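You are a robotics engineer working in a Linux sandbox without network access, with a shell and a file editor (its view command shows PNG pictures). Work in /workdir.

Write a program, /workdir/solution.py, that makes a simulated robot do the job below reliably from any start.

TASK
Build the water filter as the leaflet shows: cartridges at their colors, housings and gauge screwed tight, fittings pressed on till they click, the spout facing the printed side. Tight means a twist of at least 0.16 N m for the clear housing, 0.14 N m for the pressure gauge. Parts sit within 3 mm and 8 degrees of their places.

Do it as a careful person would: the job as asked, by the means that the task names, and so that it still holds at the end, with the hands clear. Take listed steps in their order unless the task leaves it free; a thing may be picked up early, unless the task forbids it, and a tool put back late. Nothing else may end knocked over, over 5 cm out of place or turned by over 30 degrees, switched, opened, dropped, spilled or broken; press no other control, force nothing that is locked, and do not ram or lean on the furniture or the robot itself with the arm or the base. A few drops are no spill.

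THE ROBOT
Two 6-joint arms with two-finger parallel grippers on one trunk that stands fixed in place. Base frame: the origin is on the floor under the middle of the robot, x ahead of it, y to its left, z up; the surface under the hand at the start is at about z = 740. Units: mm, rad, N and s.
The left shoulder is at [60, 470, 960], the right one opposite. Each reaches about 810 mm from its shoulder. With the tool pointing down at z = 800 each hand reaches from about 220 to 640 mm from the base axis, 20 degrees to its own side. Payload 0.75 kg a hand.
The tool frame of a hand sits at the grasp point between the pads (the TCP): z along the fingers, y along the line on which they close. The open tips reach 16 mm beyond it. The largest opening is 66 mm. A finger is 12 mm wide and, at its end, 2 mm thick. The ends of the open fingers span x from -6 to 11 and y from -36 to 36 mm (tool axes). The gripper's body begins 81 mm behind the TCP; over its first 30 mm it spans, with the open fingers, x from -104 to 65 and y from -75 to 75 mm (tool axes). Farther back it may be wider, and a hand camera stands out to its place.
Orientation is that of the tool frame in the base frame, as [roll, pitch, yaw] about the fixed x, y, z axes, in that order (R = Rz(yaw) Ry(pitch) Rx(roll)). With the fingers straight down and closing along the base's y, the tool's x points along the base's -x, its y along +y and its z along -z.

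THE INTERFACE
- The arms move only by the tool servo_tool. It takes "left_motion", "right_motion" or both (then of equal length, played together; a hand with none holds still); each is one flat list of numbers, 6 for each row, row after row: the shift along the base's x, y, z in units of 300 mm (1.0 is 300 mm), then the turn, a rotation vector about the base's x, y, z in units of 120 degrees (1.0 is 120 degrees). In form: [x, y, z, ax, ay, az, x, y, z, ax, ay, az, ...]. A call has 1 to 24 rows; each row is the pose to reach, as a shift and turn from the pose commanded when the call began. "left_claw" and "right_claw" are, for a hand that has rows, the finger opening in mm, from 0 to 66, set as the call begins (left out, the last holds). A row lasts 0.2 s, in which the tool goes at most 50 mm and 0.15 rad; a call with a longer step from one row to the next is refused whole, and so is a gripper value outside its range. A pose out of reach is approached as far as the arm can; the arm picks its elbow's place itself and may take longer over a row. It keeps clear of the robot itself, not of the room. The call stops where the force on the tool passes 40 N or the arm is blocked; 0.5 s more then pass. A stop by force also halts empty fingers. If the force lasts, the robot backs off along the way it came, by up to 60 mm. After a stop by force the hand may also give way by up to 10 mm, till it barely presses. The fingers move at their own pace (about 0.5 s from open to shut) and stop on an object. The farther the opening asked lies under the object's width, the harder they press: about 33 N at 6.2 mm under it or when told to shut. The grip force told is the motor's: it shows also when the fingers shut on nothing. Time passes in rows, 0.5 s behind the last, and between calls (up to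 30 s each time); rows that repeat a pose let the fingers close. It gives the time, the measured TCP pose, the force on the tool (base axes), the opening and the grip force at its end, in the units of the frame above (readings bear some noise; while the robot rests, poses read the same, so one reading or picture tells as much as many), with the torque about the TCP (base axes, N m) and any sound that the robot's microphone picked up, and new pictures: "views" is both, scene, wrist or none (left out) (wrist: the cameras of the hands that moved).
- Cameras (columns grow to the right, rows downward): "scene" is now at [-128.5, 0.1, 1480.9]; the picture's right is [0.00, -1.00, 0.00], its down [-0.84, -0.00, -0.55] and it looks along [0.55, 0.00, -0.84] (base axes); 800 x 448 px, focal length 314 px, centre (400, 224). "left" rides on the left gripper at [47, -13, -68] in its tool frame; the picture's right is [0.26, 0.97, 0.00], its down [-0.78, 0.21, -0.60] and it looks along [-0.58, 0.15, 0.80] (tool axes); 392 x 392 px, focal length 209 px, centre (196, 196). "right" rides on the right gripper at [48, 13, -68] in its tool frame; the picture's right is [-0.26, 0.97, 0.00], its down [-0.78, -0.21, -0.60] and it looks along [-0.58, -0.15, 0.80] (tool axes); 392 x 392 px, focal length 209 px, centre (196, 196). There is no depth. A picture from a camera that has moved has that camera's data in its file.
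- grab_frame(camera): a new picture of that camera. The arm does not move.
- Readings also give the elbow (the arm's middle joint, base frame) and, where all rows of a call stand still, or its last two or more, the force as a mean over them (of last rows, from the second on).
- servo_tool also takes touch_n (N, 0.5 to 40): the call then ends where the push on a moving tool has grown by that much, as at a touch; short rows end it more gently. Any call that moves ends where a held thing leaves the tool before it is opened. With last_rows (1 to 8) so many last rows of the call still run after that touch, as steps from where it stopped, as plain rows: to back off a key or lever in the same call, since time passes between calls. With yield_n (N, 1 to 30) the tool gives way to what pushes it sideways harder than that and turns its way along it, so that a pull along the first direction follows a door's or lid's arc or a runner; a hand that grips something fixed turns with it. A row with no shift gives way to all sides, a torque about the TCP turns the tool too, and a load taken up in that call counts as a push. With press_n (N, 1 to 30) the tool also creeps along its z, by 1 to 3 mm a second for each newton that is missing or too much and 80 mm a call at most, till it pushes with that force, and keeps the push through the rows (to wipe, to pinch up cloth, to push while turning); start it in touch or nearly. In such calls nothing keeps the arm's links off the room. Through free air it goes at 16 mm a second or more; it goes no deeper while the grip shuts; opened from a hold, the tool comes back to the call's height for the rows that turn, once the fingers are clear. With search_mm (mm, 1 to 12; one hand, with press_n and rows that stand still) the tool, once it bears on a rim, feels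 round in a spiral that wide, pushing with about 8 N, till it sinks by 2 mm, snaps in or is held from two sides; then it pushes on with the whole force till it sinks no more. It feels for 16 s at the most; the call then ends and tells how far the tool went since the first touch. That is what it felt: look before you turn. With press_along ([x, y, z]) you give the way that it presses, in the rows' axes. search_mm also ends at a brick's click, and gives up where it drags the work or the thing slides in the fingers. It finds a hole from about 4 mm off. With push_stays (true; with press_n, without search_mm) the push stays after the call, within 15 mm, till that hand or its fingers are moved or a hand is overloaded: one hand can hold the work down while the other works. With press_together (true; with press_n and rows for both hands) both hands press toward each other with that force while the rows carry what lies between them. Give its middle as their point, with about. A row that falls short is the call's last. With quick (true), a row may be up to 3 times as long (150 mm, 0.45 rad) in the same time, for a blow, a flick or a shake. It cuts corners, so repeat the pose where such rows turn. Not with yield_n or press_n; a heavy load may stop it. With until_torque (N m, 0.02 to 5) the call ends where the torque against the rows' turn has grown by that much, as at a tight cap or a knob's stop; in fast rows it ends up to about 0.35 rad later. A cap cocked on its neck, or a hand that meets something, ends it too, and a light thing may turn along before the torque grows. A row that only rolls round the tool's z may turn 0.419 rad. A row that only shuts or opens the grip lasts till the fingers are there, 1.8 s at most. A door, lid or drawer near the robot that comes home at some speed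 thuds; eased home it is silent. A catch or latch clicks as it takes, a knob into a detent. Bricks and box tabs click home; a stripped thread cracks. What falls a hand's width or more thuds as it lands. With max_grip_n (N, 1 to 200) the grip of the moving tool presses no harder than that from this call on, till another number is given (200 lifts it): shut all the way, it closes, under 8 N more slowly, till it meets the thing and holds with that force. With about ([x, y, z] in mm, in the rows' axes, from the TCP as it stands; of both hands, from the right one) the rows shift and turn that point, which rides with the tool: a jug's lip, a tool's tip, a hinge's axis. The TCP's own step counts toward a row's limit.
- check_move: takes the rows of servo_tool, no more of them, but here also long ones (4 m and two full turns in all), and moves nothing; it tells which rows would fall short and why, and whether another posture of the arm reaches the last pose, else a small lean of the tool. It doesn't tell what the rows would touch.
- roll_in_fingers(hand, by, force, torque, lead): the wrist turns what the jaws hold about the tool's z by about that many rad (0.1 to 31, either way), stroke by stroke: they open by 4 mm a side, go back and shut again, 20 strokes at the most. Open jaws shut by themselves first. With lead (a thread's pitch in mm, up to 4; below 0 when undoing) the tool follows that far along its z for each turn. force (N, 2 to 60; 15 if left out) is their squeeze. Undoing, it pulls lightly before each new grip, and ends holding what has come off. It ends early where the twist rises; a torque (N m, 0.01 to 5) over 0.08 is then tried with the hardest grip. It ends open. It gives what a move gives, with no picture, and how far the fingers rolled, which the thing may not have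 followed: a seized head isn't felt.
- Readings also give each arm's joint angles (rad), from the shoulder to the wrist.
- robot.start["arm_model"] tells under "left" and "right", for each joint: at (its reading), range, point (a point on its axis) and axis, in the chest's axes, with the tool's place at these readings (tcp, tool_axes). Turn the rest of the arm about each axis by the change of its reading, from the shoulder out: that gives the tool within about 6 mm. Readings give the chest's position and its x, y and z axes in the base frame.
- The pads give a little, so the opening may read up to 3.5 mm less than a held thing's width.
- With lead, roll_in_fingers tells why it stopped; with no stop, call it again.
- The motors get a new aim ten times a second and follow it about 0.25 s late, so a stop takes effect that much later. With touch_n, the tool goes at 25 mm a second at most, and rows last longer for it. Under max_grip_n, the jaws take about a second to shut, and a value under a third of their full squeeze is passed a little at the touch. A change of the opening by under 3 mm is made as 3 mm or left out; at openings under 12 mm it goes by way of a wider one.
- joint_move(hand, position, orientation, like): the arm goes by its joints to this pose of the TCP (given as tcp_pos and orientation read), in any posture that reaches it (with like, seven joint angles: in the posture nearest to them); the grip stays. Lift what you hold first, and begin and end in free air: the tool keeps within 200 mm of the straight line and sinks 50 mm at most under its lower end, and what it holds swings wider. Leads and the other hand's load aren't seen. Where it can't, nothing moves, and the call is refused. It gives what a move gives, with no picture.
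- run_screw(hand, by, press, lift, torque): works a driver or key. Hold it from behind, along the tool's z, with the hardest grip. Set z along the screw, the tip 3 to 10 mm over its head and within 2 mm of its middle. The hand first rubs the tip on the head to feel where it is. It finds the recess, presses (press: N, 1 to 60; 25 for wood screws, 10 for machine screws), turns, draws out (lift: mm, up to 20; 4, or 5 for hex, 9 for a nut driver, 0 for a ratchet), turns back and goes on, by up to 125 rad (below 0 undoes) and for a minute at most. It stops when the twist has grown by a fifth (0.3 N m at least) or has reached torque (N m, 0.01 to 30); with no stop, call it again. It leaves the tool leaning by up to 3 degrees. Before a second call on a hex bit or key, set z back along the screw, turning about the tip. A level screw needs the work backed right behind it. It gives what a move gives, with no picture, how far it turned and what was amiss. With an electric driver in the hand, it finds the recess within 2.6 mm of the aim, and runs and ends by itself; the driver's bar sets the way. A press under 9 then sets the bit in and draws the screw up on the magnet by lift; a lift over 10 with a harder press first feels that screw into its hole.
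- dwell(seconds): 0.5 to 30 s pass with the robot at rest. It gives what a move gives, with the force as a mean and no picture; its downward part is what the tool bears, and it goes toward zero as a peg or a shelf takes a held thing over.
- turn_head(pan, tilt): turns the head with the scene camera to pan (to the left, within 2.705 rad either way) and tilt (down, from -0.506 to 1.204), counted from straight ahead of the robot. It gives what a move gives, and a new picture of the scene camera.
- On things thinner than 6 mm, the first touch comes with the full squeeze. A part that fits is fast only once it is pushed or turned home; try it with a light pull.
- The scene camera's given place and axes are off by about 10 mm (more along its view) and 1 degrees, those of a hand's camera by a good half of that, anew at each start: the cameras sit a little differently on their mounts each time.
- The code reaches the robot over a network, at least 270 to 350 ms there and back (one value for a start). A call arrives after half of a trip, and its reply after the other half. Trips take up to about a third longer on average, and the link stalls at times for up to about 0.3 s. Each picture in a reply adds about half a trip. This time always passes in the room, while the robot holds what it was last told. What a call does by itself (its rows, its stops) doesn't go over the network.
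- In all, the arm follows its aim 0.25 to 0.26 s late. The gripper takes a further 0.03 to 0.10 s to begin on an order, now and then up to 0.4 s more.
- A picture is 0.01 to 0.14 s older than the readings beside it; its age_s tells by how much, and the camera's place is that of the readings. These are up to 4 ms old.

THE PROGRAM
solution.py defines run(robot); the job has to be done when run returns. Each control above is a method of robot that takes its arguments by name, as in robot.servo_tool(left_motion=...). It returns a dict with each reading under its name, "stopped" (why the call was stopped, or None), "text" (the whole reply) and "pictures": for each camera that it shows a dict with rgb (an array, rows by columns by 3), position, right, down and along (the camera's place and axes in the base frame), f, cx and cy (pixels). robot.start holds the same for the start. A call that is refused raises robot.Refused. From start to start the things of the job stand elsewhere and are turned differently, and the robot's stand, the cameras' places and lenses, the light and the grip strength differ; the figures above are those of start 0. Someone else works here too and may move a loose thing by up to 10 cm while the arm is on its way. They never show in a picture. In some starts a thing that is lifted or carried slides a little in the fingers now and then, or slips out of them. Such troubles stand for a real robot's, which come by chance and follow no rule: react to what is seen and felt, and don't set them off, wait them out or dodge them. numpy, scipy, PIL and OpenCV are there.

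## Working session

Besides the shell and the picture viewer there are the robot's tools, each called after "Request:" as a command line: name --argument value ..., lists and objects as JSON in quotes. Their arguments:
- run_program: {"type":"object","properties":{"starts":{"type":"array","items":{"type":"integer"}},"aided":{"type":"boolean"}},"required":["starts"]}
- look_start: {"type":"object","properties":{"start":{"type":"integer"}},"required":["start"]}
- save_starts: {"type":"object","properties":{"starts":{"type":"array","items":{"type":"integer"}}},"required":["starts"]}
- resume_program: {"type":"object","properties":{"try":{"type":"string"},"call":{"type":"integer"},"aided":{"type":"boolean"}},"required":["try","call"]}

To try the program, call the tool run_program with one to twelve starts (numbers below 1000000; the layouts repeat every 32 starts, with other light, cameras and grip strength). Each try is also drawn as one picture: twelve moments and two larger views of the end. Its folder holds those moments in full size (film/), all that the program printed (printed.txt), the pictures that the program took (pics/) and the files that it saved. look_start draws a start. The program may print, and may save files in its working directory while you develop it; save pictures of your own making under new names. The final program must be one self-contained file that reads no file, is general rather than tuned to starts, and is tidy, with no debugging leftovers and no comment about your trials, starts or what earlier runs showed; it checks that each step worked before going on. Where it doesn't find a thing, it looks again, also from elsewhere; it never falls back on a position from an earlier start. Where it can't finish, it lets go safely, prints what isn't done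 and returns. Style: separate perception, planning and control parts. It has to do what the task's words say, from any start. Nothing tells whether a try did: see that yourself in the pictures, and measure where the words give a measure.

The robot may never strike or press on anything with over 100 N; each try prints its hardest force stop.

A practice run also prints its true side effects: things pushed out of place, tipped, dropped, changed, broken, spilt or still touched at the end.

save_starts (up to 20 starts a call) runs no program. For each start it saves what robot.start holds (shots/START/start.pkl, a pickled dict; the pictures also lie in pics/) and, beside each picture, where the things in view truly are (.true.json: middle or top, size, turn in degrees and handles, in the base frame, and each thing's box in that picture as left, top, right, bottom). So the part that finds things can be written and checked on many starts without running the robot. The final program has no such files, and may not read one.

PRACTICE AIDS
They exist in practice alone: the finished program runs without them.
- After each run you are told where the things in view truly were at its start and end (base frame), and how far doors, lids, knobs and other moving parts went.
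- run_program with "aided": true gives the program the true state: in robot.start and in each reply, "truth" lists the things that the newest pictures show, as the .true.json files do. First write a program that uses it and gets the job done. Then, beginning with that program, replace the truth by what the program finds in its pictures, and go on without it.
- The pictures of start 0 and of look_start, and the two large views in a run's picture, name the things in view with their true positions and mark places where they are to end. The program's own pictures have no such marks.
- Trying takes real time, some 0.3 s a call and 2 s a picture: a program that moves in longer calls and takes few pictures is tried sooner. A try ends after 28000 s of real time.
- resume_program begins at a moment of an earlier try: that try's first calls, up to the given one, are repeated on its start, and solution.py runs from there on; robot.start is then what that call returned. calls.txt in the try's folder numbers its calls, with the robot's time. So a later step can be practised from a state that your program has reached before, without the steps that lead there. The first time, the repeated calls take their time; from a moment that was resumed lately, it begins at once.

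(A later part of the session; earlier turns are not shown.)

```bash
cd /workdir && ls && cat dev.py
```

```text
__pycache__
ba.py
ba2.py
basep.pkl
cal.pkl
cal2.pkl
ctl.py
dev.py
fing.py
fit.py
fric.py
fric2.py
kin.py
kin2.py
lib0.py
mont.py
parts_ba.py
pics
runs
shots
solution.py
src
start0
tab.py
v
views.pkl
import numpy as np, pickle, time
from scipy.spatial.transform import Rotation as Rot
np.set_printoptions(precision=2,suppress=True,linewidth=160)
D=np.radians
def Rx(a): c,s=np.cos(a),np.sin(a); return np.array([[1,0,0],[0,c,-s],[0,s,c]])
def Ry(a): c,s=np.cos(a),np.sin(a); return np.array([[c,0,s],[0,1,0],[-s,0,c]])
def Rz(a): c,s=np.cos(a),np.sin(a); return np.array([[c,-s,0],[s,c,0],[0,0,1]])
def pose(R=np.eye(3),p=(0,0,0)):
    T=np.eye(4);T[:3,:3]=R;T[:3,3]=p;return T
def inv(T): return pose(T[:3,:3].T,-T[:3,:3].T@T[:3,3])
def rv(R): return Rot.from_matrix(R).as_rotvec()
def Rv(w): return Rot.from_rotvec(w).as_matrix()
SH={'left':np.array([60,470,960.]),'right':np.array([60,-470,960.])}
SG={'left':np.array([-1,1,1,-1,1,-1.]),'right':np.ones(6)}
LO=np.array([-3.054,-1.815,0.035,-3.054,-1.832,-3.054]);HI=np.array([3.054,1.2217,3.106,3.054,2.199,3.054])
L3=200.
def joints(o,h): q=np.array(o[h+'_joint angles']); return np.delete(q,2)*SG[h]
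def frames(h,a):
    R1=Rz(a[0]);R2=R1@Ry(a[1]);e=SH[h]+R2@[60,0,300];R3=R2@Ry(a[2]);w=e+R3[:,2]*300
    R4=R3@Rz(a[3]);R5=R4@Ry(a[4]);R6=R5@Rz(a[5])
    axes=np.array([R1[:,2],R2[:,1],R3[:,1],R3[:,2],R4[:,1],R5[:,2]]);pts=np.array([SH[h],SH[h],e,w,w,w])
    return pose(R6,w+R6[:,2]*L3),axes,pts
def fk(h,a): return frames(h,a)[0]
def ik(h,T,flip=False):
    w=T[:3,3]-T[:3,2]*L3-SH[h]; a1=np.arctan2(w[1],w[0]); r=np.hypot(w[0],w[1]); d=np.hypot(r,w[2]); l1=np.hypot(60,300)
    c=(d*d-l1*l1-9e4)/(2*l1*300)
    if abs(c)>1: return None
    b=np.arccos(c); o=np.arctan2(60,300)
    a2=np.arctan2(r,w[2])-np.arctan2(300*np.sin(b),l1+300*np.cos(b))-o; a3=b+o
    M=(Rz(a1)@Ry(a2+a3)).T@T[:3,:3]; s=-1 if flip else 1
    a5=s*np.arccos(np.clip(M[2,2],-1,1)); a4=np.arctan2(s*M[1,2],s*M[0,2]); a6=np.arctan2(s*M[2,1],-s*M[2,0])
    return np.array([a1,a2,a3,a4,a5,a6])
def okq(a,m=0.05): return a is not None and np.all(a>LO+m) and np.all(a<HI-m)
def tool(o,h): return pose(Rot.from_euler('xyz',o[h+'_orientation']).as_matrix(),o[h+'_tcp_pos'])
def campose(p): return pose(np.array([p['right'],p['down'],p['along']]).T,p['position'])
def aim(p,az,tilt=0):
    "tool pose: camera looks toward azimuth az (deg), fingers lean that way by tilt"
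    return pose(Rz(D(az))@Ry(np.pi-D(tilt)),p)
def azim(h,p): return np.degrees(np.arctan2(p[1]-SH[h][1],p[0]-SH[h][0]))
LOG=[]
def save(): pickle.dump(LOG,open('log.pkl','wb'))
class Arm:
    def __init__(s,robot,h): s.r=robot;s.h=h;s.T=tool(robot.start,h);s.o=robot.start
    def call(s,poses,tag='',**kw):
        rows=[]
        for T in poses: rows+=list((T[:3,3]-s.T[:3,3])/300)+list(rv(T[:3,:3]@s.T[:3,:3].T)/D(120))
        if 'claw' in kw: kw[s.h+'_claw']=kw.pop('claw')
        o=s.r.servo_tool(**{s.h+'_motion':[float(x) for x in rows]},**kw)
        s.T=poses[-1].copy(); s.o=o; LOG.append(dict(h=s.h,cmd=s.T.copy(),o=o,tag=tag,kw=kw))
        return o
    def go(s,T,hold=2,step=40,rstep=0.13,**kw):
        d=T[:3,3]-s.T[:3,3]; w=rv(T[:3,:3]@s.T[:3,:3].T)
        n=int(max(1,np.ceil(np.linalg.norm(d)/step),np.ceil(np.linalg.norm(w)/rstep)))
        P=[pose(Rv(w*i/n)@s.T[:3,:3],s.T[:3,3]+d*i/n) for i in list(range(1,n+1))+[n]*hold]
        while len(P)>24: s.call(P[:20]);P=P[20:]
        return s.call(P,**kw)
    def goq(s,T,hold=2,**kw):
        a0=ik(s.h,s.T);a1=ik(s.h,T);n=1
        while True:
            P=[fk(s.h,a0+(a1-a0)*i/n) for i in range(n+1)]
            if all(np.linalg.norm(A[:3,3]-B[:3,3])<45 and np.linalg.norm(rv(A[:3,:3]@B[:3,:3].T))<0.14 for A,B in zip(P,P[1:])): break
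            n+=1
        P=P[1:]+[T]*hold
        while len(P)>24: s.call(P[:16]);P=P[16:]
        return s.call(P,**kw)
    def show(s,t=''):
        M=tool(s.o,s.h);o=s.o
        print(t,s.h,'cmd',s.T[:3,3],'d',M[:3,3]-s.T[:3,3],'dR',np.degrees(rv(M[:3,:3]@s.T[:3,:3].T)),'F',o[s.h+'_ft_force'],'M',o[s.h+'_wrist_torque'],'w',o[s.h+'_gripper_width'],o[s.h+'_grasp_force'],o['stopped'],o['clock'])
def step(x): return pose(Rv(x[3:]),x[:3])
def diff(A,B): E=inv(A)@B; return np.concatenate([E[:3,3],rv(E[:3,:3])])
CAM={'left':pose(Rv(rv(np.array([[0.2570,0.9664,0.],[-0.7752,0.2058,-0.5972],[-0.5771,0.1535,0.8022]]).T)),[47.5,-12.6,-66.5]),
     'right':pose(Rv(rv(np.array([[-0.2555,0.9668,0.],[-0.7755,-0.205,-0.5972],[-0.5775,-0.153,0.802]]).T)),[47.4,12.3,-68.3])}
def shoulder(h,x): return pose(p=SH[h])@step(np.r_[x[12:15],D(x[15:17]),0])@pose(p=-SH[h])
def true_tool(h,x,a): return shoulder(h,x)@fk(h,a+D(x[:6]))
def cam_of(h,x): return CAM[h]@step(np.r_[x[6:9],D(x[9:12])])
def read_pose(h,x,T):
    a=ik(h,inv(shoulder(h,x))@T); return None if a is None else fk(h,a-D(x[:6]))
def seen_tool(h,x,o): return true_tool(h,x,ik(h,tool(o,h),joints(o,h)[4]<0))
```

```bash
cd /workdir && cat ctl.py
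```

```text
from dev import *
from scipy.optimize import nnls
cal=pickle.load(open('/workdir/cal.pkl','rb'))
KP=np.array([43,265,227,10.4,37.1,10.4])
def grav(h,q):
    T,ax,pt=frames(h,q); s,e,w=pt[0],pt[2],pt[3]; Rt=T[:3,:3]
    M=[(0.79,s+Rz(q[0])@Ry(q[1])@[20,0,227],1),(0.74,e+(w-e)*.62,2),(0.115,w+Rt[:,2]*45,4),(0.75,w+Rt@[-10,0,100],5)]
    return np.array([sum(ax[j]@np.cross(p-pt[j],[0,0,-9.81*m]) for m,p,l in M if l>=j)/1000 for j in range(6)])
def jacobian(h,q,point=(0,0,0)):
    T,ax,pt=frames(h,q); return np.vstack([np.cross(ax,(T@[*point,1])[:3]-pt).T,ax.T])
def ikn(h,T,near):
    S=[a for a in(ik(h,T),ik(h,T,True)) if a is not None]
    if not S: return None
    if abs(S[0][4])<.02: a=S[0] if near[4]>0 else S[1]; t=(a[3]+a[5]-near[3]-near[5]+np.pi)%(2*np.pi)-np.pi; a[4]*=np.cos(a[3]-near[3]); a[3]=near[3]; a[5]=near[5]+t; return a
    return min(S,key=lambda a:np.abs(a-near).sum())
OUT=open('t.txt','w')
def say(*a): print(*a,file=OUT,flush=True)
class Fine:
    def __init__(s,robot,h,x):
        s.r=robot;s.h=h;s.x=x; s.bias=np.zeros((2,6)); s.drag=5.; s.read(robot.start); s.sync()
    def read(s,o,tag=''):
        s.o=o; s.q=ikn(s.h,tool(o,s.h),joints(o,s.h)); s.w=o[s.h+'_gripper_width']
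        if o.get('pictures'): LOG.append(dict(h=s.h,o=o,tag=tag))
        for k in o:
            if k not in s.r.start and 'joints allow' not in k and 'mean' not in k and k!='stops so far': say('   >>',k,':',o[k])
        if o.get('stopped'): say('   STOP',o['stopped'])
    def sync(s,c=None):
        s.c=s.q+s.middle(s.q) if c is None else c; T=fk(s.h,s.c)
        s.read(s.r.joint_move(hand=s.h,position=[float(v) for v in T[:3,3]],orientation=[float(v) for v in Rot.from_matrix(T[:3,:3]).as_euler('xyz')],like=[float(v) for v in np.insert(s.c*SG[s.h],2,0)]))
    def middle(s,q): return D(grav(s.h,q)*[0,-.16,-.09,-.56,-.3,0]+[0,-.17,0,0,0,0])
    def half(s,q): return D(np.array([.16,.5+.08*abs(grav(s.h,q)[1]),.44,.15,.22,.21]))
    def edge(s,q,d): return s.middle(q)+d*s.half(q)+s.bias[0]*(1-d)/2+s.bias[1]*(1+d)/2
    def goal(s,T,near=None): 
        a=ikn(s.h,inv(shoulder(s.h,s.x))@T,s.q if near is None else near); return None if a is None else a-D(s.x[:6])
    def tool(s): return true_tool(s.h,s.x,s.q)
    def rows(s,cs):
        P=[];c0=s.c
        for c in cs:
            n=1
            if np.abs(c-c0)[:5].max()<1e-9: n=max(1,int(np.ceil(abs(c-c0)[5]/.4))); P+=[c0+(c-c0)*i/n for i in range(1,n+1)]; c0=c; continue
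            while True:
                C=[c0+(c-c0)*i/n for i in range(n+1)]; Q=[fk(s.h,a) for a in C]
                if all(np.linalg.norm(a[:3,3]-b[:3,3])<45 and np.linalg.norm(rv(a[:3,:3]@b[:3,:3].T))<0.14 for a,b in zip(Q,Q[1:])): break
                n+=1
            P+=C[1:];c0=c
        return P
    def send(s,cs,free=True,tag='',**kw):
        P=s.rows(cs); q0=s.q
        if 'claw' in kw: kw[s.h+'_claw']=kw.pop('claw')
        while P:
            n=len(P) if len(P)<=24 else 18; A=fk(s.h,s.c); rows=[]
            for c in P[:n]: T=fk(s.h,c); rows+=[*(T[:3,3]-A[:3,3])/300,*rv(T[:3,:3]@A[:3,:3].T)/D(120)]
            o=s.r.servo_tool(**{s.h+'_motion':[float(v) for v in rows]},**{k:v for k,v in kw.items() if k!='views' or n==len(P)}); s.read(o,tag); s.c=P[n-1]; P=P[n:]
            if o['stopped']: s.c=s.q.copy(); return o
        if free:
            dq=s.q-q0; d=np.sign(dq); miss=s.c-s.q-s.edge(s.q,d)
            if dq[1]>D(1): s.drag+=.3*(s.bearing()-s.drag)
            for j in range(6):
                if abs(dq[j])>D(.15): s.bias[int(d[j]>0),j]+=.15*np.clip(miss[j],-D(.5),D(.5))
        return o
    def path(s,G,hold=1,**kw):
        G=[s.q]+list(G); cs=[b+s.edge(b,np.clip((b-a)/max(np.abs(b-a).max()*.04,D(.02)),-1,1)) for a,b in zip(G,G[1:])]
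        return s.send(cs+[cs[-1]]*hold,**kw)
    def move(s,T,**kw): return s.path([s.goal(T)],**kw)
    def line(s,T,stepmm=15,**kw):
        A=s.tool(); w=rv(T[:3,:3]@A[:3,:3].T); n=max(1,int(np.ceil(np.linalg.norm(T[:3,3]-A[:3,3])/stepmm)),int(np.ceil(np.linalg.norm(w)/.12))); G=[s.q]
        for i in range(1,n+1): G.append(s.goal(pose(Rv(w*i/n)@A[:3,:3],A[:3,3]+(T[:3,3]-A[:3,3])*i/n),G[-1]))
        return s.path(G[1:],**kw)
    def err(s,T,pt=(0,0,0)):
        A=s.tool(); return np.r_[(T@[*pt,1]-A@[*pt,1])[:3],rv(T[:3,:3]@A[:3,:3].T)]
    def nudge(s,T,pt=(0,0,0),gain=.8,**kw):
        W=1/np.array([.3,.3,.7,D(.5),D(.5),D(.7)]); J=jacobian(s.h,s.q,pt)*W[:,None]; e=s.c-s.q; one=np.ones(6)
        slack=np.r_[s.edge(s.q,one)-e,e-s.edge(s.q,-one)].clip(0)
        pen=1/D(1.5)+slack/D(.35)**2
        x=nnls(np.vstack([np.hstack([J,-J]),np.diag(pen)]),np.r_[s.err(T,pt)*W,np.zeros(12)])[0]; dq=x[:6]-x[6:]; d=np.sign(dq)
        sl=np.where(d>0,slack[:6],slack[6:]); step_=gain*dq+d*np.where(np.abs(dq)>D(.3),sl,.75*sl)
        return s.send([s.c+np.where(np.abs(dq)>D(.02),step_,0)],**kw)
    def settle(s,T,pt=(0,0,0),tol=.6,n=10):
        for i in range(n):
            e=s.err(T,pt)
            if np.linalg.norm(e/[1,1,2,D(1.7),D(1.7),D(2.5)])<tol: break
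            s.nudge(T,pt)
        return i
    def lag(s):
        "force (N) that the command presses with beyond friction, from joints 1-3"
        e=s.c-s.q; one=np.ones(6); x=e-np.clip(e,s.edge(s.q,-one),s.edge(s.q,one)); return np.linalg.solve(jacobian(s.h,s.q)[:3,:3].T/1000,(KP*x)[:3])
    def bearing(s):
        T,ax,pt=frames(s.h,s.q); F=np.array(s.o[s.h+'_ft_force']); return -ax[1]@np.cross(pt[3]-pt[1],F)/np.hypot(*(T[:2,3]-pt[1,:2]))
    def glide(s,T,pt=(0,0,0),stepmm=3,limit=4,log=False):
        stall=0
        for i in range(40):
            z=s.err(T,pt)[2]
            if z>-.6: return True
            s.nudge(up(T,max(0,-z-stepmm)),pt,gain=.9,free=False); e=s.err(T,pt); stall=stall+1 if e[2]-z<.3*min(stepmm,-z) else 0
            if log: say('   glide',e[:3],'%.1f'%(s.bearing()-s.drag))
            if stall and s.bearing()-s.drag>limit: return False
        return False
    def aimed(s,T,pt):
        "error at the entry plane if only the shoulder were moved"
        q=s.q.copy(); z=(T@[*pt,1])[2]
        for i in range(3): q[1]+=(z-(true_tool(s.h,s.x,q)@[*pt,1])[2])/jacobian(s.h,q,pt)[2,1]
        A=true_tool(s.h,s.x,q); return np.r_[(T@[*pt,1]-A@[*pt,1])[:2],rv(T[:3,:3]@A[:3,:3].T)],q
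    def line_up(s,T,pt,tol=.4,n=14):
        W=1/np.array([.2,.2,D(.6),D(.6),D(1)]); one=np.ones(6); k=[0,2,3,4,5]
        for i in range(n):
            e,q=s.aimed(T,pt); lag=s.c-s.q; rest=s.q+s.edge(s.q,0*one)
            if np.linalg.norm(e[:2])<tol and np.linalg.norm(e[2:4])<D(1.2):
                if abs(s.c[2]-rest[2])<D(.15): break
                c=s.c.copy(); c[2]=rest[2]; s.send([c],free=False); continue
            J=jacobian(s.h,q,pt); J=np.delete(J-np.outer(J[:,1],J[2]/J[2,1]),2,0)[:,k]*W[:,None]
            slack=np.r_[(s.edge(s.q,one)-lag)[k],(lag-s.edge(s.q,-one))[k]].clip(0); pen=1/D(np.tile([.7,.4,1.5,1.5,1.5],2))+slack/D(.4)**2
            x=nnls(np.vstack([np.hstack([J,-J]),np.diag(pen)]),np.r_[e*W,np.zeros(10)])[0]; dq=x[:5]-x[5:]; d=np.sign(dq); sl=np.where(d>0,slack[:5],slack[5:])
            c=s.c.copy(); c[k]+=np.where(np.abs(dq)>D(.02),.8*dq+d*sl*np.where(np.abs(dq)>D(.3),1,.6),0)
            if abs(dq[1])<=D(.02): c[2]=rest[2]
            s.send([c],free=False)
        say('   lined up',i,e[:2],np.degrees(e[2:]))
    def sink(s,T,pt,stepmm=2,limit=4,log=False):
        for i in range(30):
            z=s.err(T,pt)[2]
            if z>-.5: return True
            c=s.c.copy(); c[1]=max(c[1],(s.q+s.edge(s.q,np.ones(6)))[1]-D(.1))+max(z,-stepmm)/jacobian(s.h,s.q,pt)[2,1]; s.send([c],free=False); e=s.err(T,pt)
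            if log: say('   sink',e[:3],'%.1f'%(s.bearing()-s.drag))
            if e[2]-z<.3*min(stepmm,-z) and s.bearing()-s.drag>limit: return False
        return False
    def push(s,F,pt=(0,0,0),hold=1,**kw):
        J=jacobian(s.h,s.q,pt)[:3]/1000; t=J.T@F; c=s.q+s.edge(s.q,np.clip(t/KP/D(.3),-1,1))+t/KP
        return s.send([c]*(1+hold),free=False,**kw)
    def hold(s,T,F,pt=(0,0,0),**kw):
        g=s.goal(T); t=jacobian(s.h,g,pt)[:3].T/1000@F; return s.send([g+s.edge(g,np.clip(t/KP/D(.3),-1,1))+t/KP],free=False,**kw)
    def roll(s,a,stepr=.3,**kw):
        n=int(np.ceil(abs(a)/stepr)); return s.send([s.c+np.r_[np.zeros(5),a*i/n] for i in range(1,n+1)],free=False,**kw)
    def relax(s,**kw): return s.send([s.q+s.edge(s.q,np.zeros(6))],free=False,**kw)
    def claw(s,w,n=4,**kw): return s.send([s.c]*n,claw=w,free=False,**kw)
    def say(s,t='',T=None):
        o=s.o;h=s.h; say(t,'tcp',s.tool()[:3,3],'' if T is None else np.r_[s.err(T)[:3],np.degrees(s.err(T)[3:])].round(1),'F',o[h+'_ft_force'],'M',o[h+'_wrist_torque'],'w',o[h+'_gripper_width'],o[h+'_grasp_force'],'t',o['clock'])
    def look(s,tag=''):
        o=s.r.grab_frame(camera=s.h); LOG.append(dict(h=s.h,o=o,q=s.q.copy(),tag=tag)); return o
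def up(T,dz): return pose(p=[0,0,dz])@T
def grip_pose(p,az,tilt=0,pad=(3.6,0,11),roll=0): return aim(p,az,tilt)@pose(Rz(D(roll)))@pose(p=-np.array(pad))
def thing(o,name,near=None):
    L=[t for t in o['truth'] if t['name']==name]
    if near is not None: L.sort(key=lambda t:np.linalg.norm(np.array(t['centre'][:2])-near[:2]))
    return {k:L[0][k] for k in('centre','yaw','tilt')} if L else None
def base(o): b=thing(o,'filter base'); return pose(Rz(D(b['yaw'])),[*b['centre'][:2],740])
def start(robot,st=0):
    A={h:Fine(robot,h,cal[st,h]) for h in SH}; return A['left'],A['right']
def home(A): A.move(aim([330,SH[A.h][1],1050],0))
def pick(A,T,w,rise=70,hover=25,**kw):
    A.move(up(T,rise+60),claw=w); A.line(up(T,hover)); A.settle(up(T,hover),tol=.8); A.line(up(T,4),6); A.glide(T); A.say('at part',T); A.claw(0,**kw); A.say('grip',T); T=A.tool(); A.line(up(T,rise)); return T
def best_place(A,Q,G,step=10):
    c=[]
    for a in range(0,360,step):
        T=Q@pose(Rz(D(a)))@inv(G); g=A.goal(T,np.array([0,0,0,0,1,0]))
        if okq(g,.1) and g[2]>.7: c.append((abs(g[3])+.1*abs(g[5])+(g[4]<.25)*3,a,g))
    c.sort(key=lambda t:t[0]); say('place',c[0][1],np.degrees(c[0][2])); return Q@pose(Rz(D(c[0][1])))@inv(G)

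def enter(A,T,pt,depth=4,log=True):
    A.line(up(T,14),8); A.settle(up(T,14),pt,tol=1.5,n=3); A.line(up(T,5),5); A.line_up(T,pt); return A.sink(up(T,-depth),pt,log=log)
def best_place(A,Q,G,step=10,rise=0,az=None):
    c=[]
    for a in range(0,360,step):
        T=Q@pose(Rz(D(a)))@inv(G); g=A.goal(T,np.array([0,0,0,0,1,0])); g2=A.goal(up(T,rise),np.array([0,0,0,0,1,0]))
        if okq(g,.1) and okq(g2,.1) and g2[2]>.6: c.append((abs(g[3])*.3+.1*abs(g[5])+(g[4]<.3)*3+(g2[4]<.3)*3+max(0,g[4]-1.3),a,g))
    c.sort(key=lambda t:t[0]); say('place',c[0][1],np.degrees(c[0][2])); return Q@pose(Rz(D(c[0][1])))@inv(G)
def press(A,p,tilt=0,az=None,pad=(3.6,0,16.4),w=0):
    T=grip_pose(p,azim(A.h,p) if az is None else az,tilt,pad=pad); A.move(up(T,60),claw=w); enter(A,T,pad,6,log=False)
    for F in(5,8,11,14,18,22,26,30):
        o=A.push([0,0,-F],pad); say('press',F,A.err(T,pad)[:3],'%.1f'%(A.bearing()-A.drag))
        if 'heard' in o or o['stopped']: break
    A.line(up(T,60),views='wrist')
```

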